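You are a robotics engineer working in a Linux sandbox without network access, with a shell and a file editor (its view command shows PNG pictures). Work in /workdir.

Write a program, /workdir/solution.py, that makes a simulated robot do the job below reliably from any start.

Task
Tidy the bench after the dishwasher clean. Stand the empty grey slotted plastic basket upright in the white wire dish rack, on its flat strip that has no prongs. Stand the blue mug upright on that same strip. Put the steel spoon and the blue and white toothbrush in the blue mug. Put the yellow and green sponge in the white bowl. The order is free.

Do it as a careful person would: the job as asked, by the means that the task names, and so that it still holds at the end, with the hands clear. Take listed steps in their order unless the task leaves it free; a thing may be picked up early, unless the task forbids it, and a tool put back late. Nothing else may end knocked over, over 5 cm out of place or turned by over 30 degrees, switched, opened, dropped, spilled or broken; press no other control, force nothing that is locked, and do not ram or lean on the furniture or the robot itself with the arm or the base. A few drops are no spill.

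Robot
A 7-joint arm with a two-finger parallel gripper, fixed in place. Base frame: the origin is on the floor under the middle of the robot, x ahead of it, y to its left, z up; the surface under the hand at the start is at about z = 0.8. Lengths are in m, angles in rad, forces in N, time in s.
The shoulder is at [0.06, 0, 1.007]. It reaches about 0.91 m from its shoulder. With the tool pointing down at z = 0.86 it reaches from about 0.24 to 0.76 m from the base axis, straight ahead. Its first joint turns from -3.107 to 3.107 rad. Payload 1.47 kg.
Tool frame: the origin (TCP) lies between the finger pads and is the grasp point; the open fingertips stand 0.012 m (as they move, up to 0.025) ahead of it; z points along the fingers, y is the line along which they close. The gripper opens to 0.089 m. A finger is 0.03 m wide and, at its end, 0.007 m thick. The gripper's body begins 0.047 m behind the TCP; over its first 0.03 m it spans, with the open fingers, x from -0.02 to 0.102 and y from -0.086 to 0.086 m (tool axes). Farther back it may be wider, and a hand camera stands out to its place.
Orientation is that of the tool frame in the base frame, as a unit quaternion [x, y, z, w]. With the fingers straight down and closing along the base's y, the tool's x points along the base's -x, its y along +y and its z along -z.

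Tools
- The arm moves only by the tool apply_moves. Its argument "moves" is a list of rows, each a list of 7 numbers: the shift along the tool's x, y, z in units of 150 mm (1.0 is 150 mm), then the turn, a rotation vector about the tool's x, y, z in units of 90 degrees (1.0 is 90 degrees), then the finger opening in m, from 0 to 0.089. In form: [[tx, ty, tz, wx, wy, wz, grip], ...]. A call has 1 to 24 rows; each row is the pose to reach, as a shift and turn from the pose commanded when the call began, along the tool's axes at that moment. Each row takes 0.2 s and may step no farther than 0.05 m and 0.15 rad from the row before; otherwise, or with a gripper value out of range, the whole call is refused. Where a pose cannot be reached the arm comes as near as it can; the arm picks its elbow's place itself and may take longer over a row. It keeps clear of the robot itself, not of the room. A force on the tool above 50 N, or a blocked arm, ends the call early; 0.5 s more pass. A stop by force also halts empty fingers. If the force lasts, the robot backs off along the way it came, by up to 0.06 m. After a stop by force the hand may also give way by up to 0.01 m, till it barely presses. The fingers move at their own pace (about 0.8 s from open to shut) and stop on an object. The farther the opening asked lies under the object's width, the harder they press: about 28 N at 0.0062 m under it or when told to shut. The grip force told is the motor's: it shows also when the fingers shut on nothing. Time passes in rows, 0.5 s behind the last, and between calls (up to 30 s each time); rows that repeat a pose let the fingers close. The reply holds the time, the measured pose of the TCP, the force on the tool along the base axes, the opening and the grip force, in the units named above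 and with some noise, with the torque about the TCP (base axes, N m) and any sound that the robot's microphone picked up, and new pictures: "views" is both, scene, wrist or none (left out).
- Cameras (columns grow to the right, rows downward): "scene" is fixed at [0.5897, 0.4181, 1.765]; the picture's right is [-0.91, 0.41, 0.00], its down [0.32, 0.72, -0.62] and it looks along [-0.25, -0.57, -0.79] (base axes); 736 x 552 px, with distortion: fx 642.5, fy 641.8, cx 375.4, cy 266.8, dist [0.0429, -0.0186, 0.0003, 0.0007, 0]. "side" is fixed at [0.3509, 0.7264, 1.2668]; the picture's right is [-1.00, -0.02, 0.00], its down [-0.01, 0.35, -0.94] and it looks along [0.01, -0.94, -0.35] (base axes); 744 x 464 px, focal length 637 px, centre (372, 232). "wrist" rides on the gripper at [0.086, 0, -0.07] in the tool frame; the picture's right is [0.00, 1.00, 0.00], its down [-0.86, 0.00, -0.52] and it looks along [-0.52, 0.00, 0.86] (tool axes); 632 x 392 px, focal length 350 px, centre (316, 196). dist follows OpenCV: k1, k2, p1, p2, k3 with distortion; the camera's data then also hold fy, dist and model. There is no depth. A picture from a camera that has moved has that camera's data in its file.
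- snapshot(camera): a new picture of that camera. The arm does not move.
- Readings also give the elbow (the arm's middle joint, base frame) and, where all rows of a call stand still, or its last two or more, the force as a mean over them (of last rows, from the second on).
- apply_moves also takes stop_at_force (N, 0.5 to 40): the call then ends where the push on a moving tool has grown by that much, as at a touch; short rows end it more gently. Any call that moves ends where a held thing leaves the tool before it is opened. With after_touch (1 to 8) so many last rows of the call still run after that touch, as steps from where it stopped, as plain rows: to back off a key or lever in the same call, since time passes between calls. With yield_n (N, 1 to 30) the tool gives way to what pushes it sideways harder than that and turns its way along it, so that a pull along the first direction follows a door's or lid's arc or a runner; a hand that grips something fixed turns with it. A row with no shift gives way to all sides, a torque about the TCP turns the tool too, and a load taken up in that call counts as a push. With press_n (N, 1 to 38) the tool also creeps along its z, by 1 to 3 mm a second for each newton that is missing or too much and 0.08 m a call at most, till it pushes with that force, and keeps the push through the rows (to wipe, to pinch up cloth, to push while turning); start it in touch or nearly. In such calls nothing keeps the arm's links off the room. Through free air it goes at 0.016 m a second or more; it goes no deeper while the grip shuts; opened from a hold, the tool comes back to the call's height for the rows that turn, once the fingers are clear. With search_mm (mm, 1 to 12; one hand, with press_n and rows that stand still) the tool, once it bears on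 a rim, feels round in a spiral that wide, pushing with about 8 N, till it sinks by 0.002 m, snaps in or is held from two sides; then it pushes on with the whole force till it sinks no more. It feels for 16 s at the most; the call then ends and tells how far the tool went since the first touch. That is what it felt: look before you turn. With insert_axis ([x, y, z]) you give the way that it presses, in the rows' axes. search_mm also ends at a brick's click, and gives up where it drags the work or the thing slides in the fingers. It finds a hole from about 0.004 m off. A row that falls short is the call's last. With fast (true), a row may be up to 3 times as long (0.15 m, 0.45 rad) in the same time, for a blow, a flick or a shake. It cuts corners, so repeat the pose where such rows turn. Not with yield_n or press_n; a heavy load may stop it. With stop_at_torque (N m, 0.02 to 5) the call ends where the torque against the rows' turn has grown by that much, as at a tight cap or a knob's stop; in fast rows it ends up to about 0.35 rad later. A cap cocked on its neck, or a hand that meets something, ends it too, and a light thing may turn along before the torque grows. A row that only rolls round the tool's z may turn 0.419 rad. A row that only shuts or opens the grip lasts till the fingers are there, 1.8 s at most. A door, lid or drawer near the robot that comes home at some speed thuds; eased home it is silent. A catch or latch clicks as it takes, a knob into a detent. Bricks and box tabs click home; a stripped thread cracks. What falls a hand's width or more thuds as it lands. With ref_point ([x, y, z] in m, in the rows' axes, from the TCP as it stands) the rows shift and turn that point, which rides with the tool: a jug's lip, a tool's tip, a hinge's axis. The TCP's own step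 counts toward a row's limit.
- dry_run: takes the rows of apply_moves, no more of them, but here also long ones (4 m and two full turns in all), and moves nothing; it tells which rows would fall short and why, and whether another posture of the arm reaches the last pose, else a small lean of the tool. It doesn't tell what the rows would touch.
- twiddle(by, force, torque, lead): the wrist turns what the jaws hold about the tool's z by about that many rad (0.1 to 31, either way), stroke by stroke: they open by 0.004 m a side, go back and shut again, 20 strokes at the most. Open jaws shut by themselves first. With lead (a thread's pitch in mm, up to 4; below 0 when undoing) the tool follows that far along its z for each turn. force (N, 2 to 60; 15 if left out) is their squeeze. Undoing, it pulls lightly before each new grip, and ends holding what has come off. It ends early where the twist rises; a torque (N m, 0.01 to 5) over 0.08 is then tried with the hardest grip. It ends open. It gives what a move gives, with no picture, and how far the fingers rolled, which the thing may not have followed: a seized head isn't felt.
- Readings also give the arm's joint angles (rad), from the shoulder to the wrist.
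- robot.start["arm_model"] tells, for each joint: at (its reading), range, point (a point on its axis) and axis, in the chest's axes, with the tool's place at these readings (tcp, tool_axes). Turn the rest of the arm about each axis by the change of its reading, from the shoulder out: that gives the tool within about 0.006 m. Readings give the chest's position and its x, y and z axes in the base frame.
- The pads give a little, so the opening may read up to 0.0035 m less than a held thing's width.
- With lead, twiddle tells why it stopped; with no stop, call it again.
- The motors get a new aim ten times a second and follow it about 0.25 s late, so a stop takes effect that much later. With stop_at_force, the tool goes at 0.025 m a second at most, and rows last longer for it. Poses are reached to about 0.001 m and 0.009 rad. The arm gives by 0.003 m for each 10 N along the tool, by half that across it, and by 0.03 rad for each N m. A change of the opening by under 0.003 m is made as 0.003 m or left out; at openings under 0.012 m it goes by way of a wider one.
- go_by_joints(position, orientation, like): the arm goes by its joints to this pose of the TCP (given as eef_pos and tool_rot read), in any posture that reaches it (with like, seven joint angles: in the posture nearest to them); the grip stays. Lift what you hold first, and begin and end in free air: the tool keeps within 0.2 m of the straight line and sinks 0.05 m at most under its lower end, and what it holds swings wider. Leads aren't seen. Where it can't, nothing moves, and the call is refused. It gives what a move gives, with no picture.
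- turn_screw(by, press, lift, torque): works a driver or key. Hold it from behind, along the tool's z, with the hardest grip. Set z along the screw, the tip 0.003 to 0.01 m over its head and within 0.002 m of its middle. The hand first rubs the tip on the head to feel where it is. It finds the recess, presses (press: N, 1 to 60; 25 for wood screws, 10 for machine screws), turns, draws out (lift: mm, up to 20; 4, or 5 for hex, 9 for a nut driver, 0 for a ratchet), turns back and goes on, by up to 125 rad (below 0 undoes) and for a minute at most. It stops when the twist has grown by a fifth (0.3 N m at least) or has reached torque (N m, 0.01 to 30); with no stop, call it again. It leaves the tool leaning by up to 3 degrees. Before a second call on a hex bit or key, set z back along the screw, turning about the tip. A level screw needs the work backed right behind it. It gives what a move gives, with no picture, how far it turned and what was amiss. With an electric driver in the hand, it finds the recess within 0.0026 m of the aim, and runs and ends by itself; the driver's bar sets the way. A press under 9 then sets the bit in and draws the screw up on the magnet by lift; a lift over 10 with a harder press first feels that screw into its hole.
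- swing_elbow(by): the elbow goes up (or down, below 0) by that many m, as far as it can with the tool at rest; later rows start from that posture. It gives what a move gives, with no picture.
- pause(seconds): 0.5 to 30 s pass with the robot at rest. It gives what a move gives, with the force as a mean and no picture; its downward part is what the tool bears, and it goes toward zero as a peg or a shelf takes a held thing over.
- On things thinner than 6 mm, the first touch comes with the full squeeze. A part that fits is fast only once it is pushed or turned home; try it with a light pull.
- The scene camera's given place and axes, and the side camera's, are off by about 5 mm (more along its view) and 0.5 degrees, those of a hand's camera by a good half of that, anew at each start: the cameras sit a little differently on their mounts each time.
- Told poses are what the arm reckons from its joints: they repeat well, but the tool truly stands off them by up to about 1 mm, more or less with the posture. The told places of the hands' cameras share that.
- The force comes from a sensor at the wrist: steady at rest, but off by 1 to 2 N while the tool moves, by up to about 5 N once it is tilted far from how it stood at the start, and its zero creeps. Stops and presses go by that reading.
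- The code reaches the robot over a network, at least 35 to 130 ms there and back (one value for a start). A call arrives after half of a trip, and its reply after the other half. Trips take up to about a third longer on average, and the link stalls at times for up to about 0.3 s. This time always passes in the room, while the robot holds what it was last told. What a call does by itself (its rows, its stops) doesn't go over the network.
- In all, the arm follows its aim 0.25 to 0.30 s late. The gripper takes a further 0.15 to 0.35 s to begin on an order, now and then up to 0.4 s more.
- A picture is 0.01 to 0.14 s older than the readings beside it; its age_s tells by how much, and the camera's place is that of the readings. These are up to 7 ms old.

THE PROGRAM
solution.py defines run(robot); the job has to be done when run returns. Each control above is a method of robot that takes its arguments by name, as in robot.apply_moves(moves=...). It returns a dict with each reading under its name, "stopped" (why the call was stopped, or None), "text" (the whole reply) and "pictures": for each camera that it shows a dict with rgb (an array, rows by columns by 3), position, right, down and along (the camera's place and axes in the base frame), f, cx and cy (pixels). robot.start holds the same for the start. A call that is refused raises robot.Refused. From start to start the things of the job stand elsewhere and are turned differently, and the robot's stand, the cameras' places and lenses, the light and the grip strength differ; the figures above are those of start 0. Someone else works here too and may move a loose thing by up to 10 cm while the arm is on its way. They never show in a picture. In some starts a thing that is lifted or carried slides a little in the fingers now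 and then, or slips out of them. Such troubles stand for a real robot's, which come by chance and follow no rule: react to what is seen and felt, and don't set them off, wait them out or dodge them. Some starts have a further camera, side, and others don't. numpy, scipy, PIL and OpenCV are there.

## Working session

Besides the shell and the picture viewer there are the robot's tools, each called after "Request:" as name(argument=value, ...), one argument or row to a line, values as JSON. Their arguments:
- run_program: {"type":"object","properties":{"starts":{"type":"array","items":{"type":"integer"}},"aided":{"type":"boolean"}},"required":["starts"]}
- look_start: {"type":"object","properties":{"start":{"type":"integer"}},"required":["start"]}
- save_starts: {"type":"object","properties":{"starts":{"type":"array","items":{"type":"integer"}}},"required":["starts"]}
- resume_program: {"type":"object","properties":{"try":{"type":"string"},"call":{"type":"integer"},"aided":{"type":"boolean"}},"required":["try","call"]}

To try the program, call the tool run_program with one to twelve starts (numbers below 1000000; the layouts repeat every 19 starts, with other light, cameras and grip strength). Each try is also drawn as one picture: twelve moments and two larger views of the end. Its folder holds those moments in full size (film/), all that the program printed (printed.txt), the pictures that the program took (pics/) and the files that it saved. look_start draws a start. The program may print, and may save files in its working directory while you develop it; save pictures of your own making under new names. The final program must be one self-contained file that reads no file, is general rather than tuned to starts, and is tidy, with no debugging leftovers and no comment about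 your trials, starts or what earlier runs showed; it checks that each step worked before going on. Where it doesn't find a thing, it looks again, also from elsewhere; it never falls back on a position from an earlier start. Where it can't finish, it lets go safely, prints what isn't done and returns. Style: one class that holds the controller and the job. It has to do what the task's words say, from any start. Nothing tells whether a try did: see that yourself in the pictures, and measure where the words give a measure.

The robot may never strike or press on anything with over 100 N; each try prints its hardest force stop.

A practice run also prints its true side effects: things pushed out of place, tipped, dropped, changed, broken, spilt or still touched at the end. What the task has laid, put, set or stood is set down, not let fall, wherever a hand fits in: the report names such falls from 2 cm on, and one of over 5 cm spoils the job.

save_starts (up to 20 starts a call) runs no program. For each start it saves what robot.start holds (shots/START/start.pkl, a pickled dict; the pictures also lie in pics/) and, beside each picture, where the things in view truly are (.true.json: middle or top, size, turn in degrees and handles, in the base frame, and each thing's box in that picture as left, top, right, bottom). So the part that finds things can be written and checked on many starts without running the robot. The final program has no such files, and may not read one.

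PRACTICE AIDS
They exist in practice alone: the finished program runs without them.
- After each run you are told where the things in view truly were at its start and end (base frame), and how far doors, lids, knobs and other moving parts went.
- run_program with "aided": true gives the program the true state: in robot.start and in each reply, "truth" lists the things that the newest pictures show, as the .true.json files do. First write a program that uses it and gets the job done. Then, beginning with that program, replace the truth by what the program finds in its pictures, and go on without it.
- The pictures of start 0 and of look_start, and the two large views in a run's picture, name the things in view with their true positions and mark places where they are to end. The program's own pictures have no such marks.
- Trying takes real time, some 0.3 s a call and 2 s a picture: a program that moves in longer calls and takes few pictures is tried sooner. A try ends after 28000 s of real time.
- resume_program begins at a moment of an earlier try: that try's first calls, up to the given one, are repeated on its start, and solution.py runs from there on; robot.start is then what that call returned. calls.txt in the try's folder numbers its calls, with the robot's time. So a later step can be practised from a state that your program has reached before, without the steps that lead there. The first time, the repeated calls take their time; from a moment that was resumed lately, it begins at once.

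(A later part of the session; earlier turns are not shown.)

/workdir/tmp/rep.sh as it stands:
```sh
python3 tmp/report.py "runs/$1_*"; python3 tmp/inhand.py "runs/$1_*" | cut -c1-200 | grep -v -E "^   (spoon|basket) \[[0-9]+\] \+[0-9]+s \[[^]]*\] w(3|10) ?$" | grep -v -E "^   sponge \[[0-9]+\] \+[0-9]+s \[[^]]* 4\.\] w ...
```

Request:
run_program(
  starts=[58,37,65,66,67,68,69,70,72,73,74,75],
  aided=true,
)

```text
start 58: the program ran to its end; ended at 364 s after 203 calls; force stops 0; side effects: none; picture: runs/022_start58/film.png
truly, at the start (base frame, m): cutlery basket middle [0.588, 0.302, 0.891], turned -50.0 degrees; drainer top [0.761, -0.045, 0.824], turned -45.0 degrees; used mug middle [0.22, 0.321, 0.847], turned -85.0 degrees; spoon middle [0.52, 0.144, 0.809], turned 41.0 degrees; toothbrush middle [0.386, 0.184, 0.808], turned -44.0 degrees; sponge middle [0.535, 0.523, 0.816]; used cereal bowl middle [0.726, 0.466, 0.834], turned -45.0 degrees
truly, at the end (base frame, m): cutlery basket middle [0.792, -0.077, 0.915], turned -135.0 degrees; used mug middle [0.661, 0.041, 0.871], turned -19.0 degrees; spoon middle [0.67, 0.054, 0.908], turned -164.0 degrees; toothbrush middle [0.648, 0.053, 0.919], turned 53.0 degrees; sponge middle [0.722, 0.462, 0.842]; used cereal bowl middle [0.726, 0.466, 0.834], turned -45.0 degrees
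truly, parts that move: spray bottle trigger turns from 0 (shut) to 20 (open) degrees: -0 at the start, -0 to -0 on the way, -0 at the end; left bench drawer slides from 0 (shut) to 420 (open) mm: 0 at the start, 0 to 0 on the way, 0 at the end; right bench drawer slides from 0 (shut) to 420 (open) mm: 0 at the start, 0 to 0 on the way, 0 at the end; kitchen scale tare button slides from 0 (shut) to 2 (open) mm: -0 at the start, -0 to -0 on the way, -0 at the end

start 37: the program ran to its end; ended at 389 s after 226 calls; force stops 0; side effects: none; picture: runs/022_start37/film.png
truly, at the start (base frame, m): cutlery basket middle [0.529, -0.252, 0.891], turned -95.0 degrees; drainer top [0.407, -0.62, 0.824], turned -90.0 degrees; used mug middle [0.352, 0.038, 0.847], turned 55.0 degrees; spoon middle [0.369, -0.316, 0.809], turned -4.0 degrees; toothbrush middle [0.288, -0.123, 0.808], turned 14.0 degrees; sponge middle [0.581, -0.067, 0.816]; used cereal bowl middle [0.72, -0.26, 0.834], turned -90.0 degrees; dish rack middle [0.49, -0.62, 0.863], turned -90.0 degrees
truly, at the end (base frame, m): cutlery basket middle [0.406, -0.663, 0.915], turned -180.0 degrees; drainer top [0.407, -0.62, 0.824], turned -90.0 degrees; used mug middle [0.416, -0.493, 0.871], turned -54.0 degrees; spoon middle [0.432, -0.482, 0.907], turned 174.0 degrees; toothbrush middle [0.417, -0.479, 0.919], turned -5.0 degrees; sponge middle [0.718, -0.259, 0.841]; used cereal bowl middle [0.72, -0.26, 0.834], turned -90.0 degrees; measuring cup middle [0.574, 0.107, 0.828], turned -125.0 degrees
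truly, parts that move: kitchen scale tare button slides from 0 (shut) to 2 (open) mm: -0 at the start, -0 to -0 on the way, -0 at the end; spray bottle trigger turns from 0 (shut) to 20 (open) degrees: -0 at the start, -0 to -0 on the way, -0 at the end; left bench drawer slides from 0 (shut) to 420 (open) mm: 0 at the start, 0 to 0 on the way, 0 at the end; right bench drawer slides from 0 (shut) to 420 (open) mm: 0 at the start, 0 to 0 on the way, 0 at the end

start 65: the program ran to its end; ended at 317 s after 169 calls; force stops 0; side effects: none; picture: runs/022_start65/film.png
truly, at the start (base frame, m): cutlery basket middle [0.529, -0.202, 0.891], turned -95.0 degrees; drainer top [0.407, -0.57, 0.824], turned -90.0 degrees; used mug middle [0.461, -0.054, 0.847], turned -162.0 degrees; spoon middle [0.369, -0.266, 0.809], turned -4.0 degrees; toothbrush middle [0.303, -0.094, 0.808], turned 87.0 degrees; sponge middle [0.607, -0.067, 0.816]; used cereal bowl middle [0.741, -0.22, 0.834], turned 178.0 degrees; measuring cup middle [0.574, 0.157, 0.828], turned -125.0 degrees
truly, at the end (base frame, m): cutlery basket middle [0.403, -0.615, 0.915], turned 180.0 degrees; drainer top [0.407, -0.57, 0.824], turned -90.0 degrees; used mug middle [0.414, -0.443, 0.871], turned -64.0 degrees; spoon middle [0.396, -0.453, 0.907], turned 75.0 degrees; toothbrush middle [0.407, -0.438, 0.919], turned -89.0 degrees; sponge middle [0.74, -0.22, 0.841]; used cereal bowl middle [0.741, -0.22, 0.834], turned 178.0 degrees; measuring cup middle [0.574, 0.157, 0.828], turned -125.0 degrees; lid middle [0.87, -0.1, 1.027], turned -90.0 degrees
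truly, parts that move: spray bottle trigger turns from 0 (shut) to 20 (open) degrees: -0 at the start, -0 to -0 on the way, -0 at the end; kitchen scale tare button slides from 0 (shut) to 2 (open) mm: -0 at the start, -0 to -0 on the way, -0 at the end; left bench drawer slides from 0 (shut) to 420 (open) mm: 0 at the start, 0 to 0 on the way, 0 at the end; right bench drawer slides from 0 (shut) to 420 (open) mm: 0 at the start, 0 to 0 on the way, 0 at the end

start 66: the program ran to its end; ended at 386 s after 260 calls; force stops 0; side effects: sponge was dropped, not set down; sponge was let fall 19 cm into its place; picture: runs/022_start66/film.png
truly, at the start (base frame, m): cutlery basket middle [0.552, 0.337, 0.891], turned -50.0 degrees; drainer top [0.726, -0.009, 0.824], turned -45.0 degrees; used mug middle [0.307, 0.249, 0.847], turned 67.0 degrees; spoon middle [0.484, 0.179, 0.809], turned 41.0 degrees; toothbrush middle [0.396, 0.087, 0.808], turned -41.0 degrees; sponge middle [0.439, 0.487, 0.816]; used cereal bowl middle [0.664, 0.508, 0.834], turned 137.0 degrees
truly, at the end (base frame, m): cutlery basket middle [0.755, -0.035, 0.915], turned -135.0 degrees; used mug middle [0.643, 0.094, 0.871], turned -5.0 degrees; spoon middle [0.639, 0.072, 0.907], turned 126.0 degrees; toothbrush middle [0.649, 0.097, 0.915], turned -29.0 degrees; sponge middle [0.679, 0.557, 0.854]; used cereal bowl middle [0.655, 0.536, 0.834], turned 114.0 degrees
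truly, parts that move: kitchen scale tare button slides from 0 (shut) to 2 (open) mm: -0 at the start, -0 to -0 on the way, -0 at the end; spray bottle trigger turns from 0 (shut) to 20 (open) degrees: -0 at the start, -0 to -0 on the way, -0 at the end; left bench drawer slides from 0 (shut) to 420 (open) mm: 0 at the start, 0 to 0 on the way, 0 at the end; right bench drawer slides from 0 (shut) to 420 (open) mm: 0 at the start, 0 to 0 on the way, 0 at the end

start 67: the program ran to its end; ended at 322 s after 181 calls; force stops 0; side effects: none; picture: runs/022_start67/film.png
truly, at the start (base frame, m): cutlery basket middle [0.623, 0.267, 0.891], turned -50.0 degrees; drainer top [0.797, -0.08, 0.824], turned -45.0 degrees; used mug middle [0.347, 0.303, 0.847], turned -154.0 degrees; spoon middle [0.555, 0.109, 0.809], turned 41.0 degrees; toothbrush middle [0.355, 0.136, 0.808], turned 134.0 degrees; sponge middle [0.538, 0.388, 0.816]; used cereal bowl middle [0.747, 0.439, 0.834], turned -133.0 degrees
truly, at the end (base frame, m): cutlery basket middle [0.826, -0.109, 0.915], turned -135.0 degrees; drainer top [0.797, -0.08, 0.824], turned -45.0 degrees; used mug middle [0.715, 0.011, 0.871], turned -25.0 degrees; spoon middle [0.708, -0.007, 0.908], turned 103.0 degrees; toothbrush middle [0.711, 0.014, 0.917], turned -46.0 degrees; sponge middle [0.746, 0.438, 0.84]; used cereal bowl middle [0.746, 0.439, 0.834], turned -133.0 degrees
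truly, parts that move: spray bottle trigger turns from 0 (shut) to 20 (open) degrees: -0 at the start, -0 to -0 on the way, -0 at the end; left bench drawer slides from 0 (shut) to 420 (open) mm: 0 at the start, 0 to 0 on the way, 0 at the end; right bench drawer slides from 0 (shut) to 420 (open) mm: 0 at the start, 0 to 0 on the way, 0 at the end; kitchen scale tare button slides from 0 (shut) to 2 (open) mm: -0 at the start, -0 to -0 on the way, -0 at the end

start 68: the program ran to its end; ended at 321 s after 177 calls; force stops 0; side effects: none; picture: runs/022_start68/film.png
truly, at the start (base frame, m): cutlery basket middle [0.623, 0.267, 0.891], turned -50.0 degrees; drainer top [0.797, -0.08, 0.824], turned -45.0 degrees; used mug middle [0.404, 0.147, 0.847], turned -135.0 degrees; spoon middle [0.555, 0.109, 0.809], turned 41.0 degrees; toothbrush middle [0.404, 0.371, 0.808], turned 133.0 degrees; sponge middle [0.603, 0.465, 0.816]; used cereal bowl middle [0.764, 0.396, 0.834], turned -45.0 degrees
truly, at the end (base frame, m): cutlery basket middle [0.824, -0.111, 0.915], turned -134.0 degrees; drainer top [0.797, -0.08, 0.824], turned -45.0 degrees; used mug middle [0.712, 0.014, 0.871], turned -21.0 degrees; spoon middle [0.705, -0.005, 0.907], turned 119.0 degrees; toothbrush middle [0.702, 0.012, 0.919], turned -49.0 degrees; sponge middle [0.759, 0.393, 0.842]; used cereal bowl middle [0.764, 0.396, 0.834], turned -45.0 degrees
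truly, parts that move: spray bottle trigger turns from 0 (shut) to 20 (open) degrees: -0 at the start, -0 to -0 on the way, -0 at the end; left bench drawer slides from 0 (shut) to 420 (open) mm: 0 at the start, 0 to 0 on the way, 0 at the end; kitchen scale tare button slides from 0 (shut) to 2 (open) mm: -0 at the start, -0 to -0 on the way, -0 at the end; right bench drawer slides from 0 (shut) to 420 (open) mm: 0 at the start, 0 to 0 on the way, 0 at the end

start 69: the program ran to its end; ended at 332 s after 185 calls; force stops 0; side effects: none; picture: runs/022_start69/film.png
truly, at the start (base frame, m): cutlery basket middle [0.542, -0.259, 0.9], turned -89.0 degrees; drainer top [0.407, -0.62, 0.824], turned -90.0 degrees; used mug middle [0.419, -0.084, 0.847], turned 22.0 degrees; spoon middle [0.37, -0.318, 0.809], turned 0.0 degrees; toothbrush middle [0.369, -0.231, 0.809], turned 1.0 degrees; sponge middle [0.662, -0.063, 0.816]; used cereal bowl middle [0.72, -0.26, 0.834], turned -90.0 degrees
truly, at the end (base frame, m): cutlery basket middle [0.406, -0.679, 0.915], turned -179.0 degrees; drainer top [0.407, -0.62, 0.824], turned -90.0 degrees; used mug middle [0.417, -0.493, 0.871], turned -47.0 degrees; spoon middle [0.399, -0.506, 0.907], turned 78.0 degrees; toothbrush middle [0.405, -0.491, 0.919], turned -94.0 degrees; sponge middle [0.717, -0.26, 0.841]; used cereal bowl middle [0.72, -0.26, 0.834], turned -90.0 degrees; measuring cup middle [0.574, 0.107, 0.828], turned -125.0 degrees
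truly, parts that move: kitchen scale tare button slides from 0 (shut) to 2 (open) mm: -0 at the start, -0 to -0 on the way, -0 at the end; spray bottle trigger turns from 0 (shut) to 20 (open) degrees: -0 at the start, -0 to -0 on the way, -0 at the end; left bench drawer slides from 0 (shut) to 420 (open) mm: 0 at the start, 0 to 0 on the way, 0 at the end; right bench drawer slides from 0 (shut) to 420 (open) mm: 0 at the start, 0 to 0 on the way, 0 at the end

start 70: the program ran to its end; ended at 298 s after 166 calls; force stops 0; side effects: none; picture: runs/022_start70/film.png
truly, at the start (base frame, m): cutlery basket middle [0.587, 0.373, 0.891], turned -50.0 degrees; drainer top [0.761, 0.026, 0.824], turned -45.0 degrees; used mug middle [0.404, 0.409, 0.847], turned 4.0 degrees; spoon middle [0.52, 0.215, 0.809], turned 41.0 degrees; toothbrush middle [0.336, 0.296, 0.808], turned -47.0 degrees; sponge middle [0.541, 0.533, 0.816]; used cereal bowl middle [0.728, 0.502, 0.834], turned -45.0 degrees
truly, at the end (base frame, m): cutlery basket middle [0.793, -0.005, 0.915], turned -135.0 degrees; drainer top [0.761, 0.026, 0.824], turned -45.0 degrees; used mug middle [0.68, 0.119, 0.871], turned -22.0 degrees; spoon middle [0.676, 0.102, 0.907], turned 125.0 degrees; toothbrush middle [0.672, 0.122, 0.92], turned -37.0 degrees; sponge middle [0.724, 0.501, 0.841]; used cereal bowl middle [0.727, 0.501, 0.834], turned -45.0 degrees
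truly, parts that move: kitchen scale tare button slides from 0 (shut) to 2 (open) mm: -0 at the start, -0 to -0 on the way, -0 at the end; spray bottle trigger turns from 0 (shut) to 20 (open) degrees: -0 at the start, -0 to -0 on the way, -0 at the end; left bench drawer slides from 0 (shut) to 420 (open) mm: 0 at the start, 0 to 0 on the way, 0 at the end; right bench drawer slides from 0 (shut) to 420 (open) mm: 0 at the start, 0 to 0 on the way, 0 at the end

start 72: the program ran to its end; ended at 467 s after 277 calls; force stops 0; side effects: sponge was dropped, not set down; sponge was let fall 21 cm into its place; picture: runs/022_start72/film.png
truly, at the start (base frame, m): cutlery basket middle [0.579, 0.148, 0.891], turned -95.0 degrees; drainer top [0.47, -0.228, 0.824], turned -86.0 degrees; used mug middle [0.435, 0.449, 0.847], turned 96.0 degrees; spoon middle [0.419, 0.084, 0.809], turned -4.0 degrees; toothbrush middle [0.29, 0.211, 0.808], turned -86.0 degrees; sponge middle [0.556, 0.332, 0.816]; used cereal bowl middle [0.77, 0.14, 0.834], turned -90.0 degrees
truly, at the end (base frame, m): cutlery basket middle [0.467, -0.161, 0.915], turned -176.0 degrees; drainer top [0.47, -0.228, 0.824], turned -86.0 degrees; used mug middle [0.492, -0.327, 0.871], turned 52.0 degrees; spoon middle [0.507, -0.334, 0.907], turned -172.0 degrees; toothbrush middle [0.491, -0.338, 0.919], turned 3.0 degrees; sponge middle [0.587, -0.097, 0.915]; used cereal bowl middle [0.769, 0.141, 0.834], turned -90.0 degrees; dish rack middle [0.553, -0.222, 0.863], turned -86.0 degrees
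truly, parts that move: kitchen scale tare button slides from 0 (shut) to 2 (open) mm: -0 at the start, -0 to -0 on the way, -0 at the end; spray bottle trigger turns from 0 (shut) to 20 (open) degrees: -0 at the start, -0 to -0 on the way, -0 at the end; left bench drawer slides from 0 (shut) to 420 (open) mm: 0 at the start, 0 to 0 on the way, 0 at the end; right bench drawer slides from 0 (shut) to 420 (open) mm: 0 at the start, 0 to 0 on the way, 0 at the end

start 73: the program ran to its end; ended at 574 s after 316 calls; force stops 0; side effects: none; picture: runs/022_start73/film.png
truly, at the start (base frame, m): cutlery basket middle [0.529, -0.202, 0.891], turned -95.0 degrees; drainer top [0.407, -0.57, 0.824], turned -90.0 degrees; used mug middle [0.368, -0.001, 0.847], turned -108.0 degrees; spoon middle [0.369, -0.266, 0.809], turned -4.0 degrees; toothbrush middle [0.259, -0.094, 0.808], turned -108.0 degrees; sponge middle [0.741, 0.001, 0.816]; used cereal bowl middle [0.72, -0.21, 0.834], turned -90.0 degrees
truly, at the end (base frame, m): cutlery basket middle [0.398, -0.649, 0.915], turned -175.0 degrees; used mug middle [0.413, -0.439, 0.871], turned -62.0 degrees; spoon middle [0.408, -0.45, 0.907], turned 91.0 degrees; toothbrush middle [0.401, -0.432, 0.919], turned -103.0 degrees; sponge middle [0.718, -0.208, 0.841]; used cereal bowl middle [0.72, -0.21, 0.834], turned -90.0 degrees; measuring cup middle [0.574, 0.157, 0.828], turned -125.0 degrees; lid middle [0.87, -0.1, 1.027], turned -90.0 degrees
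truly, parts that move: kitchen scale tare button slides from 0 (shut) to 2 (open) mm: -0 at the start, -0 to -0 on the way, -0 at the end; spray bottle trigger turns from 0 (shut) to 20 (open) degrees: -0 at the start, -0 to -0 on the way, -0 at the end; left bench drawer slides from 0 (shut) to 420 (open) mm: 0 at the start, 0 to 0 on the way, 0 at the end; right bench drawer slides from 0 (shut) to 420 (open) mm: 0 at the start, 0 to 0 on the way, 0 at the end

start 74: the program ran to its end; ended at 301 s after 169 calls; force stops 0; side effects: none; picture: runs/022_start74/film.png
truly, at the start (base frame, m): cutlery basket middle [0.529, -0.152, 0.891], turned -95.0 degrees; drainer top [0.407, -0.52, 0.824], turned -90.0 degrees; used mug middle [0.296, -0.049, 0.847], turned -98.0 degrees; spoon middle [0.369, -0.216, 0.809], turned -4.0 degrees; toothbrush middle [0.296, -0.154, 0.808], turned -9.0 degrees; sponge middle [0.628, 0.037, 0.816]; used cereal bowl middle [0.72, -0.16, 0.834], turned -90.0 degrees; dish rack middle [0.49, -0.52, 0.863], turned -90.0 degrees
truly, at the end (base frame, m): cutlery basket middle [0.408, -0.56, 0.915], turned -180.0 degrees; drainer top [0.407, -0.52, 0.824], turned -90.0 degrees; used mug middle [0.417, -0.393, 0.871], turned -63.0 degrees; spoon middle [0.406, -0.403, 0.907], turned 80.0 degrees; toothbrush middle [0.41, -0.388, 0.919], turned -99.0 degrees; sponge middle [0.715, -0.157, 0.841]; used cereal bowl middle [0.72, -0.16, 0.834], turned -90.0 degrees; lid middle [0.87, -0.05, 1.027], turned -90.0 degrees; mug middle [0.83, -0.1, 1.427], turned -140.0 degrees; measuring cup middle [0.574, 0.207, 0.828], turned -125.0 degrees
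truly, parts that move: kitchen scale tare button slides from 0 (shut) to 2 (open) mm: -0 at the start, -0 to -0 on the way, -0 at the end; spray bottle trigger turns from 0 (shut) to 20 (open) degrees: -0 at the start, -0 to -0 on the way, -0 at the end; left bench drawer slides from 0 (shut) to 420 (open) mm: 0 at the start, 0 to 0 on the way, 0 at the end; right bench drawer slides from 0 (shut) to 420 (open) mm: 0 at the start, 0 to 0 on the way, 0 at the end

start 75: the program ran to its end; ended at 311 s after 168 calls; force stops 0; side effects: none; picture: runs/022_start75/film.png
truly, at the start (base frame, m): cutlery basket middle [0.529, -0.252, 0.891], turned -95.0 degrees; drainer top [0.407, -0.62, 0.824], turned -90.0 degrees; used mug middle [0.352, 0.038, 0.847], turned 55.0 degrees; spoon middle [0.369, -0.316, 0.809], turned -4.0 degrees; toothbrush middle [0.288, -0.123, 0.808], turned 14.0 degrees; sponge middle [0.581, -0.067, 0.816]; used cereal bowl middle [0.72, -0.26, 0.834], turned -90.0 degrees; measuring cup middle [0.574, 0.107, 0.828], turned -125.0 degrees
truly, at the end (base frame, m): cutlery basket middle [0.407, -0.66, 0.915], turned 179.0 degrees; drainer top [0.407, -0.62, 0.824], turned -90.0 degrees; used mug middle [0.42, -0.492, 0.871], turned -54.0 degrees; spoon middle [0.398, -0.502, 0.907], turned 68.0 degrees; toothbrush middle [0.414, -0.489, 0.919], turned -92.0 degrees; sponge middle [0.718, -0.258, 0.841]; used cereal bowl middle [0.72, -0.26, 0.834], turned -90.0 degrees; measuring cup middle [0.574, 0.107, 0.828], turned -125.0 degrees
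truly, parts that move: kitchen scale tare button slides from 0 (shut) to 2 (open) mm: -0 at the start, -0 to -0 on the way, -0 at the end; spray bottle trigger turns from 0 (shut) to 20 (open) degrees: -0 at the start, -0 to -0 on the way, -0 at the end; left bench drawer slides from 0 (shut) to 420 (open) mm: 0 at the start, 0 to 0 on the way, 0 at the end; right bench drawer slides from 0 (shut) to 420 (open) mm: 0 at the start, 0 to 0 on the way, 0 at the end
```

```bash
cd /workdir && sh tmp/rep.sh 022 2>&1 | cut -c1-260 | head -80
```

```text
022_start37 t=389  b(43,-1,t0) m(-142,-2,t0) s(28,z0.907) t(12,z0.919) sp(2) F4
      [101 t=194] the spoon slipped from the fingers [ 0.48 -0.34  1.1  -1.36  1.4  -0.01]
      [151 t=278] the toothbrush slipped from the fingers [ 0.4  -0.21  0.91  0.32  0.4  -0.  ]
022_start58 t=364  b(45,-1,t0) m(-149,-18,t0) s(28,z0.908) t(8,z0.919) sp(6) F4
      [102 t=202] the spoon slipped from the fingers [ 0.48  0.31  1.04 -0.22  1.4  -0.01]
022_start65 t=317  b(45,-4,t0) m(-144,-1,t0) s(29,z0.907) t(12,z0.919) sp(1) F3
022_start66 t=386  b(39,2,t0) m(-146,2,t0) s(28,z0.907) t(25,z0.915) sp(32) F4
      [87 t=163] the hand met something on its way to the sponge [ 0.68  0.55  0.86  1.01  0.65 -0.04]
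      [97 t=173] no way within the arm's reach [0.56 0.44 1.1  0.72 0.78 0.01]
      [107 t=182] no way within the arm's reach [0.55 0.44 1.1  0.73 0.79 0.  ]
      [117 t=190] no way within the arm's reach [ 0.55  0.44  1.1   0.73  0.78 -0.  ]
      [215 t=338] the hand met something on its way to the sponge [ 0.68  0.55  0.86  1.04  0.65 -0.1 ]
      [231 t=358] the hand met something on its way to the sponge [ 0.68  0.56  0.87  0.72  0.74 -0.04]
      [241 t=368] no way within the arm's reach [ 0.55  0.44  1.1   0.74  0.79 -0.  ]
022_start67 t=322  b(41,-0,t0) m(-140,-0,t0) s(28,z0.908) t(14,z0.917) sp(1) F3
      [123 t=233] the toothbrush slipped from the fingers [ 0.36  0.23  0.86  1.4  -0.    0.  ]
022_start68 t=321  b(41,-3,t0) m(-144,-1,t0) s(28,z0.907) t(12,z0.919) sp(6) F4
022_start69 t=332  b(59,-1,t0) m(-141,-3,t0) s(27,z0.907) t(12,z0.919) sp(3) F3
022_start70 t=298  b(45,1,t0) m(-141,1,t0) s(28,z0.907) t(10,z0.920) sp(3) F3
022_start72 t=467  b(-67,2,t0) m(114,2,t0) s(28,z0.907) t(11,z0.919) sp(300) F3
      Not done: the sponge in the bowl (the bowl is nowhere to be seen).
022_start73 t=574  b(79,-9,t0) m(-148,-3,t0) s(28,z0.907) t(10,z0.919) sp(3) F3
      [23 t=55] the basket slipped from the fingers [ 0.4  -0.62  1.11 -1.63  0.64  0.08]
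      [147 t=278] the spoon slipped from the fingers [ 0.37 -0.23  0.87 -2.8   0.23  0.01]
      [168 t=316] the spoon slipped from the fingers [ 0.42 -0.16  0.9  -2.29  0.52  0.  ]
      [192 t=355] the spoon slipped from the fingers [ 0.42 -0.13  0.89 -2.04  0.36  0.01]
      Not done: the basket on the rack's strip (the basket is nowhere to be seen).
022_start74 t=301  b(40,1,t0) m(-144,1,t0) s(27,z0.907) t(12,z0.919) sp(6) F4
022_start75 t=311  b(40,-0,t0) m(-143,2,t0) s(28,z0.907) t(13,z0.919) sp(3) F4
37 mug [43] +7s [-1. -1. 6.] w7 spoon [100] +5s [-0. -4. 5.] w3 SLIP [101] +8s z=1.10 thud toothbrush SLIP [151] +2s z=0.91 None
58 basket [16] +6s [-3. 6. 2.] w10 [18] +10s [ 1. -4. 1.] w10 mug [42] +6s [1. 1. 5.] w7 [44] +12s [ 0. -0. 5.] w7 
67 mug [42] +10s [0. 1. 7.] w7 toothbrush SLIP [123] +2s z=0.86 None
69 basket [23] +13s [7. 1. 3.] w9
73 basket SLIP [23] +6s z=1.11 None mug [88] +6s [-0. 1. 9.] w8 spoon SLIP [147] +2s z=0.87 None spoon SLIP [168] +3s z=0.90 None spoon SLIP [192] +2s z=0.89 None toothbrush [242] +6s [-3. -0. 13.] w9 [248] +20s [-1. 1. -4.] w9
```

```bash
cd /workdir && wc src/*.py && cat src/a_geometry.py
```

```text
  221  1196  8732 src/a_geometry.py
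  233  1573 12048 src/b_vision.py
  667  3881 35319 src/c_job.py
   29   160  1624 src/y_drop.py
   65   338  3368 src/z_aided.py
 1215  7148 61091 total
import contextlib
import itertools

import cv2
import numpy as np
from scipy.spatial.distance import cdist
from scipy.spatial.transform import Rotation

# A pose is [x, y, z, yaw, pitch, roll]: with all angles zero the fingers point down and the
# camera side of the hand points along x; pitch swings the fingers toward the camera side.
# A spot is [x, y, z, yaw]: where a thing's foot stands and how the thing is turned.

BENCH = 0.8                 # height of the bench top
SHOULDER = np.array([0.06, 0.0, 1.007])
WIDE = 0.089                # full opening of the fingers
TIP = 0.025                 # nearly shut fingertips stand this far ahead of the TCP
PINCH = 0.019               # a utensil taken off the bench lies this far ahead of the TCP
CLEAR = 1.08                # an empty hand at this height passes over all things of the job
MAX_TWIST = np.radians(176)  # the hand's yaw against the direction of the arm
WORKSPACE = np.array([0.45, 0.0, BENCH])
UPRIGHT = np.radians(80)    # the hand's pitch while it carries a utensil
ATTEMPTS = 5                # tries for each step before the next one is taken up

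RACK_FLOOR = 0.024          # heights over a thing's foot, and other sizes
RACK_RIM = 0.122
STRIP = 0.083               # the flat strip's middle line, from the middle of the rack
CROSS_WIRES = np.r_[np.linspace(-0.174, 0.094, 10), 0.144, 0.174]
WIRE_PITCH = 0.03
HOOPS = np.linspace(-0.168, 0.102, 10)
HOOP_HEIGHT = 0.097
BASKET_RIM = 0.106
BASKET_HANDLE = 0.175
MUG_RADIUS = 0.039
MUG_HEIGHT = 0.095
MUG_FLOOR = 0.007
BOWL_RADIUS = 0.075
BOWL_HEIGHT = 0.068
BOWL_FLOOR = 0.025          # where the sponge comes to rest
SPONGE_HEIGHT = 0.032
HALF_UTENSIL = 0.095
UTENSILS = {"spoon": 0.135, "toothbrush": 0.128}    # how far from its lower end each is held


def wrap(angle):
    return (angle + np.pi) % (2 * np.pi) - np.pi


def heading(yaw):
    return np.array([np.cos(yaw), np.sin(yaw), 0.0])


def axes(pose):
    """The tool's axes at a pose, as the columns of a matrix."""
    return Rotation.from_euler("ZYX", [pose[3], -pose[4], pose[5] + np.pi]).as_matrix()


def pose_from(position, rotation):
    yaw, pitch, roll = rotation.as_euler("ZYX")
    return np.array([*position, yaw, -pitch, wrap(roll - np.pi)])


def shifted(pose, by):
    return pose + np.r_[by, 0, 0, 0]


def backed(pose, by):
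    """The pose drawn back along the fingers."""
    return shifted(pose, -by * axes(pose)[:, 2])


def lower_end(length, swing=0.0):
    """The tool-frame place of a utensil's end, so far from the pinch and swung about it."""
    return np.array([-length * np.cos(swing), 0, PINCH + length * np.sin(swing)])


def holding_at(point, end, yaw, pitch):
    """The pose that brings a tool-frame place to a point."""
    pose = np.r_[point, yaw, pitch, 0]
    return shifted(pose, -axes(pose) @ end)


def reseated(pose, length, slide, swing):
    """The pose changed so as to make up for a utensil's slide and swing in the fingers."""
    point = pose[:3] + axes(pose) @ lower_end(length)
    return holding_at(point, lower_end(length + slide, swing), pose[3], pose[4] - swing)


def at_height(pose, z):
    return np.r_[pose[:2], z, pose[3:]]


def azimuth(point):
    return np.arctan2(point[1] - SHOULDER[1], point[0] - SHOULDER[0])


def radius(point):
    return apart(point, SHOULDER)


def to_polar(pose):
    turn = azimuth(pose)
    return np.array([turn, radius(pose), pose[2], wrap(pose[3] - turn), pose[4], pose[5]])


def from_polar(polar):
    x, y, _ = SHOULDER + polar[1] * heading(polar[0])
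    return np.array([x, y, polar[2], polar[3] + polar[0], polar[4], polar[5]])


def between(start, goal, step, turn):
    """Poses from start to goal that swing round the shoulder and never wind the wrist up."""
    a, b = to_polar(start), to_polar(goal)
    swing, outward, upward, twist, pitch, roll = b - a
    length = np.linalg.norm([swing * max(a[1], b[1]), outward, upward])
    angle = np.linalg.norm([swing + twist, pitch, roll])
    count = int(max(length / step, angle / turn)) + 1
    return [from_polar(a + (b - a) * k / count) for k in range(1, count + 1)]


def stretch(pose):
    """How far the wrist is from the shoulder at a pose; the straight arm spans 0.649 m."""
    fingers = axes(pose)[:, 2]
    flange = pose[:3] - 0.247 * fingers - SHOULDER
    along = flange @ fingers
    return np.hypot(along, np.linalg.norm(flange - along * fingers) - 0.076)


def eased(pose):
    """The pose made easy to reach: moved out if too near the robot, leaned out if too far.

    The lean also keeps the wrist from rising over the back of the bench, where shelves hang.
    """
    polar = to_polar(pose)
    polar[1] = max(polar[1], np.interp(pose[2], [0.83, 0.87, 0.95, 1.1], [0.22, 0.26, 0.29, 0.33]))
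    sideways = heading(polar[0] - np.pi / 2)
    for lean in np.radians(np.arange(0, 46, 2.5)):
        turned = Rotation.from_rotvec(lean * sideways) * Rotation.from_matrix(axes(pose))
        result = pose_from(from_polar(polar)[:3], turned)
        wrist = result[:3] - 0.247 * axes(result)[:, 2]
        if stretch(result) < 0.622 and (radius(wrist) < 0.56 or wrist[2] < 1.26):
            break
    return result


def placed(points, spot):
    """Points of a thing's own frame, in the base frame."""
    c, s = np.cos(spot[3]), np.sin(spot[3])
    return np.asarray(points) @ np.array([[c, s, 0], [-s, c, 0], [0, 0, 1]]) + spot[:3]


def relative(point, spot):
    """A base-frame point in a thing's own frame."""
    return placed(point[:3] - spot[:3], [0, 0, 0, -spot[3]])


def apart(a, b):
    """The level distance between two points, spots or poses."""
    return np.linalg.norm(a[:2] - b[:2])


def alike(a, b):
    """Whether two poses are much the same."""
    return np.linalg.norm(a[:3] - b[:3]) < 0.025 and np.abs(axes(a) - axes(b)).max() < 0.15


def line(*corners, step=0.008):
    """Points along the straight pieces that join the corners."""
    corners = np.array(corners, float)
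    return np.vstack([np.linspace(a, b, int(np.linalg.norm(b - a) / step) + 2)
                      for a, b in zip(corners, corners[1:])])


def rectangle(x, y, z, step=0.008):
    return line((x, y, z), (-x, y, z), (-x, -y, z), (x, -y, z), (x, y, z), step=step)


def ring(r, z, count=36):
    angles = np.arange(count) * 2 * np.pi / count
    return np.column_stack([r * np.cos(angles), r * np.sin(angles), np.full(count, z)])


# The outlines that the hand has to keep clear of, each in its thing's own frame.
OUTLINES = {
    "rack": np.vstack([rectangle(0.207, 0.157, z) for z in (0.02, 0.07, RACK_RIM)]
                      + [line((x, 0, HOOP_HEIGHT), (x, 0.095, HOOP_HEIGHT)) for x in HOOPS]),
    "basket": np.vstack([rectangle(0.098, 0.045, z) for z in (0.01, 0.04, 0.08, BASKET_RIM)]
                        + [line((-0.103, 0, 0.12), (-0.103, 0, 0.135), (-0.05, 0, 0.18),
                                (0.05, 0, 0.18), (0.103, 0, 0.135), (0.103, 0, 0.12))]),
    "mug": np.vstack([ring(MUG_RADIUS, z) for z in (0.01, 0.035, 0.065, MUG_HEIGHT)]
                     + [line((0.045, 0, 0.085), (0.075, 0, 0.075), (0.075, 0, 0.03))]),
    "bowl": np.vstack([ring(BOWL_RADIUS, BOWL_HEIGHT, 60), ring(0.06, 0.035)]),
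    "sponge": np.vstack([rectangle(0.045, 0.03, z) for z in (0.01, SPONGE_HEIGHT)]),
    "spoon": line((-HALF_UTENSIL, 0, 0.008), (HALF_UTENSIL, 0, 0.008)),
    "toothbrush": line((-HALF_UTENSIL, 0, 0.008), (HALF_UTENSIL, 0, 0.008)),
    "leaning": line((0.075, -0.03, 0.165), (0.035, 0, MUG_HEIGHT), (0.075, 0.03, 0.165)),
}


def clearance(pose, opening, points):
    """The gap between the hand and the nearest of the points; below 0 if one lies inside it."""
    half = opening / 2
    boxes = np.array([
        [[-0.015, half, -0.02], [0.015, half + 0.011, TIP - 1.6 * opening ** 2]],  # finger
        [[-0.016, half, -0.047], [0.016, half + 0.035, -0.015]],                   # knuckle
        [[-0.02, -0.1, -0.08], [0.025, half + 0.042, -0.047]],                     # palm
        [[-0.063, -0.1, -0.16], [0.045, 0.06, -0.08]],                             # body
        [[-0.05, -0.1, -0.3], [0.05, 0.05, -0.16]],                                # wrist
        [[0.045, -0.1, -0.11], [0.105, 0.022, -0.058]],                            # camera
    ])
    local = (points - pose[:3]) @ axes(pose)
    local[:, 1] = np.abs(local[:, 1])
    outside = np.maximum(boxes[:, :1] - local, local - boxes[:, 1:])
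    gaps = np.linalg.norm(np.maximum(outside, 0), axis=2) + np.minimum(outside.max(axis=2), 0)
    return gaps.min()


def crowding(pose, opening, points, margin=0.025):
    """A cost that grows as the hand comes nearer to the points than the margin."""
    return 4 * (max(margin - clearance(pose, opening, points), 0) / margin) ** 2
```

```bash
cd /workdir && cat src/b_vision.py
```

```text
# ---- Finding things: a picture becomes maps of colour classes, and each thing is a template of
# ---- points in space that should (weight over 0) or should not (under 0) show a class.

COOL, PALE, GREY, DARK, BLUE, FOAM, LIGHT, SEEN = range(8)
DOUBT = 0.3                 # what every class counts at a point that no view shows
GRID_STEP = 0.01
GRID = WORKSPACE + GRID_STEP * np.dstack([*np.mgrid[-80:81, -80:81], np.zeros((161, 161))])


def ramp(values, low, high):
    return np.clip((values - low) / (high - low), 0, 1)


def project(picture, points):
    """The pixel positions of base-frame points; those behind the camera land far outside."""
    camera = np.array([picture["right"], picture["down"], picture["along"]])
    local = (points - picture["position"]) @ camera.T
    flat = np.clip(local[..., :2] / np.maximum(local[..., 2:], 1e-4), -1.3, 1.3)
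    if "dist" in picture:
        square = (flat ** 2).sum(axis=-1, keepdims=True)
        flat = flat * (1 + picture["dist"][0] * square + picture["dist"][1] * square ** 2)
    focal = [picture["f"], picture.get("fy", picture["f"])]
    return (flat * focal + [picture["cx"] - 0.5, picture["cy"] - 0.5]).astype(np.float32)


def classify(picture):
    """The picture with its class maps, judged against the colour of the bench's wood."""
    logs = np.log(cv2.GaussianBlur(picture["rgb"].astype(np.float32), (0, 0), 0.7) + 4)
    red, green, blue = logs.transpose(2, 0, 1)
    warmth, greenness, light = red - blue, green - (red + blue) / 2, logs.mean(axis=2)
    wood = (warmth > 0.22) & (warmth < 0.7) & (abs(greenness - 0.03) < 0.1) & (light > 4.2)
    for values, usual in ((warmth, 0.36), (greenness, 0.03), (light, 4.9)):
        values -= np.median(values[wood]) if wood.mean() > 0.03 else usual
    cool = ramp(-warmth, 0.08, 0.25)
    bluish = ramp(-warmth, 0.45, 0.75)
    foam = ramp(greenness, 0.07, 0.18) * ramp(warmth, -1.0, -0.8) * ramp(green - red, -0.45, -0.3)
    plain = cool * (1 - bluish) * (1 - foam)
    maps = np.dstack([cool, plain * ramp(light, -0.9, 0.1),
                      plain * ramp(light, -1.7, -1.3) * ramp(-light, -0.2, 0.1), ramp(-light, 0.4, 0.8),
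                      bluish * ramp(-greenness, -0.25, -0.15), foam, light, np.ones_like(cool)])
    return dict(picture, maps=maps.astype(np.float32))


def masked(view, *hidden):
    """The view without what lies behind the outline of each set of points."""
    maps = view["maps"].copy()
    for points in hidden:
        seen = np.ones(maps.shape[:2], np.uint8)
        cv2.fillConvexPoly(seen, cv2.convexHull(project(view, points).astype(np.int32)), 0)
        maps[seen == 0] = 0
    return dict(view, maps=maps)


def sample(views, points, blur=0.0):
    """The class maps at a 2-D array of points, averaged over the views that show each point."""
    total = 0
    for view in views:
        maps = view["maps"]
        if blur:
            distance = np.linalg.norm(np.median(points, axis=(0, 1)) - view["position"])
            maps = cv2.GaussianBlur(maps, (0, 0), blur * view["f"] / distance)
        total = total + cv2.remap(maps, project(view, points), None, cv2.INTER_LINEAR)
    seen = total[..., SEEN:]
    return (total + DOUBT * np.maximum(1 - seen, 0)) / np.maximum(seen, 1)


def bare_bench(view):
    """For each point of the grid, how surely the view shows the bench's wood there."""
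    other = sample([view], GRID)[..., [COOL, DARK, FOAM]].sum(axis=-1)
    return 1 - cv2.dilate(np.minimum(other, 1), np.ones((3, 3)))


def template(*parts):
    """Joins parts (class, weight, points) into arrays; a part's points share its weight."""
    return (np.concatenate([np.full(len(points), kind) for kind, _, points in parts]),
            np.concatenate([np.full(len(points), weight / len(points)) for _, weight, points in parts]),
            np.vstack([points for _, _, points in parts]))


def beside(points, by):
    return np.vstack([points + by, points - by])


def ridge(kind, weight, points, across):
    """The parts for a thin line of a class that has none of that class to either side."""
    return (kind, weight, points), (kind, -weight, beside(points, np.array(across)))


def rack_template():
    step = 0.025
    floor = np.vstack([line((x, -0.14, 0.023), (x, 0.14, 0.023), step=step) for x in CROSS_WIRES])
    hoops = np.vstack([line((x, 0.02, HOOP_HEIGHT), (x, 0.075, HOOP_HEIGHT), step=step) for x in HOOPS])
    frames = [(0.205, 0.156, 0.121), (0.203, 0.153, 0.075), (0.2, 0.15, 0.022)]
    rails = np.vstack([line((-0.18, side * y, z), (0.18, side * y, z), step=step)
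                       for _, y, z in frames for side in (1, -1)]
                      + [line((-0.18, y, 0.019), (0.18, y, 0.019), step=step) for y in (0.099, -0.003, -0.087)])
    ends = np.vstack([line((side * x, -0.13, z), (side * x, 0.13, z), step=step)
                      for x, _, z in frames for side in (1, -1)])
    return template(*ridge(PALE, 0.4, floor, (0.008, 0, 0)), *ridge(PALE, 0.25, hoops, (0.008, 0, 0)),
                    *ridge(PALE, 0.6, rails, (0, 0.008, 0)), *ridge(PALE, 0.45, ends, (0.008, 0, 0)))


def basket_template():
    handle = line((-0.1, 0, 0.13), (-0.05, 0, BASKET_HANDLE), (0.05, 0, BASKET_HANDLE), (0.1, 0, 0.13))
    walls = np.vstack([line((x, y, BASKET_RIM), (x, 2.5 * y, BASKET_RIM), step=0.005)
                       for x in (-0.097, -0.033, 0.033, 0.097) for y in (-0.015, 0.015)])
    return template((GREY, 0.35, rectangle(0.07, 0.02, 0.0, 0.012)),
                    (COOL, 0.35, rectangle(0.095, 0.041, BASKET_RIM)),
                    (COOL, -0.35, rectangle(0.106, 0.052, BASKET_RIM)),
                    (COOL, -0.2, rectangle(0.115, 0.065, 0.0, 0.012)),
                    (GREY, 0.15, handle), *ridge(PALE, 0.35, handle, (0, 0.011, 0)),
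                    *ridge(PALE, 0.35, walls, (0.007, 0, 0)))


def mug_template():
    handle = line((0.048, 0, 0.076), (0.062, 0, 0.074), (0.071, 0, 0.06), (0.07, 0, 0.045), step=0.005)
    lip, inside, outside = ring(0.0363, MUG_HEIGHT), ring(0.018, MUG_HEIGHT, 18), ring(0.047, MUG_HEIGHT)
    return template((BLUE, 0.8, ring(0.0395, MUG_HEIGHT - 0.001)), (BLUE, -0.8, ring(0.031, MUG_HEIGHT)),
                    (COOL, 0.35, lip), (PALE, 0.3, lip), (DARK, -0.3, lip),
                    (COOL, -0.3, outside), (PALE, -0.15, outside), (PALE, -0.25, inside), (DARK, 0.15, inside),
                    *ridge(BLUE, 0.2, handle, (0, 0.014, 0)))


def spoon_template():
    handle = line((-0.088, 0, 0.003), (0.025, 0, 0.012), step=0.005)
    scoop = ring(1, 0, 24) * [0.026, 0.014, 0] + [0.062, 0, 0.01]
    around = ring(1, 0, 24) * [0.038, 0.026, 0] + [0.062, 0, 0.01]
    return template(*ridge(COOL, 0.55, handle, (0, 0.011, 0)), (BLUE, -1, np.vstack([handle, scoop])),
                    (COOL, 0.45, scoop), (COOL, -0.4, around),
                    (COOL, -0.05, line((-0.107, 0, 0.003), (-0.099, 0, 0.003))))


def toothbrush_template():
    grip = line((0.004, 0, 0.008), (0.066, 0, 0.008), step=0.004)
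    neck = line((-0.088, 0, 0.008), (-0.008, 0, 0.008), step=0.005)
    tail = line((0.076, 0, 0.008), (0.086, 0, 0.008), step=0.004)
    return template(*ridge(BLUE, 0.55, grip, (0, 0.012, 0)), *ridge(PALE, 0.45, neck, (0, 0.01, 0)),
                    (BLUE, -0.4, neck), (BLUE, -0.1, tail), (PALE, 0.05, tail))


TEMPLATES = {
    "rack": rack_template(),
    "basket": basket_template(),
    "mug": mug_template(),
    "spoon": spoon_template(),
    "toothbrush": toothbrush_template(),
    "bowl": template((PALE, 0.7, ring(0.07, BOWL_HEIGHT)), (PALE, 0.3, ring(0.06, BOWL_HEIGHT)),
                     (PALE, -0.7, ring(0.081, BOWL_HEIGHT)), (PALE, -0.3, ring(0.095, BOWL_HEIGHT))),
    "sponge": template((FOAM, 0.7, rectangle(0.04, 0.026, 0.02)), (FOAM, 0.3, rectangle(0.025, 0.012, 0.02)),
                       (FOAM, -0.6, rectangle(0.052, 0.037, 0.02)), (FOAM, -0.5, rectangle(0.065, 0.05, 0.02))),
}


SURE = {"rack": 0.65, "basket": 0.66, "mug": 0.62, "spoon": 0.66, "toothbrush": 0.72, "bowl": 0.52, "sponge": 0.5}
SYMMETRY = {"basket": 2, "sponge": 2, "bowl": 360}


def match(name, views, spots):
    """How well the views show the thing at each of the spots: near 1 is best, 0 is not at all."""
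    kinds, weights, points = TEMPLATES[name]
    shown = sample(views, np.array([placed(points, spot) for spot in spots]))
    return shown[:, np.arange(len(kinds)), kinds] @ weights


def turn_between(name, a, b):
    """The smallest turn that makes a thing at spot a look as it does at spot b."""
    fold = SYMMETRY.get(name, 1)
    return wrap(fold * (b[3] - a[3])) / fold


def refine(name, views, spot):
    """The best match near a spot, as (score, spot). The rack's fine mesh needs its range fitted too."""
    reach = np.abs(TEMPLATES[name][2][:, :2]).max()
    rises = (0, -1.5, 1.5) if name == "rack" else (0,)
    moves = np.array(list(itertools.product((0, -1, 1), (0, -1, 1), rises, (0, -1 / reach, 1 / reach))))
    for size in (0.004, 0.004, 0.003, 0.002, 0.002, 0.001, 0.001, 0.0005):
        spots = spot + size * moves
        scores = match(name, views, spots)
        spot = spots[scores.argmax()]
    return scores.max(), spot


def search(name, views, centre, span, cell=0.004):
    """The best matches within span of the centre and at its height, as (score, spot), best first."""
    kinds, weights, points = TEMPLATES[name]
    reach = np.linalg.norm(points[:, :2], axis=1).max()
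    inner, rim = int(span / cell), int(reach / cell) + 1
    ticks = cell * np.arange(-inner - rim, inner + rim + 1)
    grid = np.dstack([*np.meshgrid(ticks, ticks, indexing="ij"), np.zeros((len(ticks),) * 2)]) + centre[:3]
    levels = np.round(points[:, 2], 2)
    planes = {z: sample(views, grid + [0, 0, z], blur=cell / 2).transpose(2, 0, 1).copy() for z in set(levels)}
    size = 2 * inner + 1
    found = []
    for yaw in np.arange(0, 2 * np.pi / SYMMETRY.get(name, 1), 2 * cell / reach):
        offsets = np.round(placed(points, [0, 0, 0, yaw])[:, :2] / cell).astype(int) + rim
        scores = np.zeros((size, size), np.float32)
        for (i, j), z, kind, weight in zip(offsets, levels, kinds, weights):
            cv2.scaleAdd(planes[z][kind, i:i + size, j:j + size], weight, scores, scores)
        for _ in range(2):
            _, score, _, (j, i) = cv2.minMaxLoc(scores)
            found.append((score, np.r_[grid[i + rim, j + rim], yaw]))
            cv2.circle(scores, (j, i), 5, -1, -1)
    distinct = []
    for _, spot in sorted(found, key=lambda entry: -entry[0]):
        if all(apart(spot, other) > span / 8 or abs(turn_between(name, spot, other)) > 0.4 for other in distinct):
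            distinct.append(spot)
    return sorted((refine(name, views, spot) for spot in distinct[:6]), key=lambda entry: -entry[0])


def finger_outlines(pose, opening):
    """The corners of each finger, for masking it out of the hand camera's picture."""
    half = opening / 2
    corners = [(x, y, z) for x in (-0.017, 0.017) for y, z in (
        (half - 0.002, TIP + 0.002 - 1.6 * opening ** 2), (half + 0.011, TIP + 0.002 - 1.6 * opening ** 2),
        (half - 0.002, -0.045), (half + 0.026, -0.045))]
    return [(np.array(corners) * [1, side, 1]) @ axes(pose).T + pose[:3] for side in (1, -1)]




def toothbrush_seat(view, pose):
    """How far the held toothbrush has slid and swung, from its blue band between the fingers."""
    middle = int(view["cx"])
    rows = np.arange(int(1.4 * view["cy"]), len(view["maps"]))
    blue = (view["maps"][rows, middle - 20:middle + 20, BLUE] > 0.5).sum(axis=1) >= 8
    band = UTENSILS["toothbrush"] - HALF_UTENSIL + np.array([0, 0.07])
    fits = []
    for slide, swing in itertools.product(np.arange(-0.01, 0.04, 0.002), np.arange(0.05, 0.8, 0.02)):
        ends = np.array([lower_end(length + slide, swing) for length in band])
        top, bottom = np.sort(project(view, ends @ axes(pose).T + pose[:3])[:, 1])
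        wrong = (blue != ((rows > top) & (rows < bottom))).sum()
        fits.append((wrong + 100 * abs(slide) + 10 * swing, slide, swing))
    return min(fits)[1:]
```

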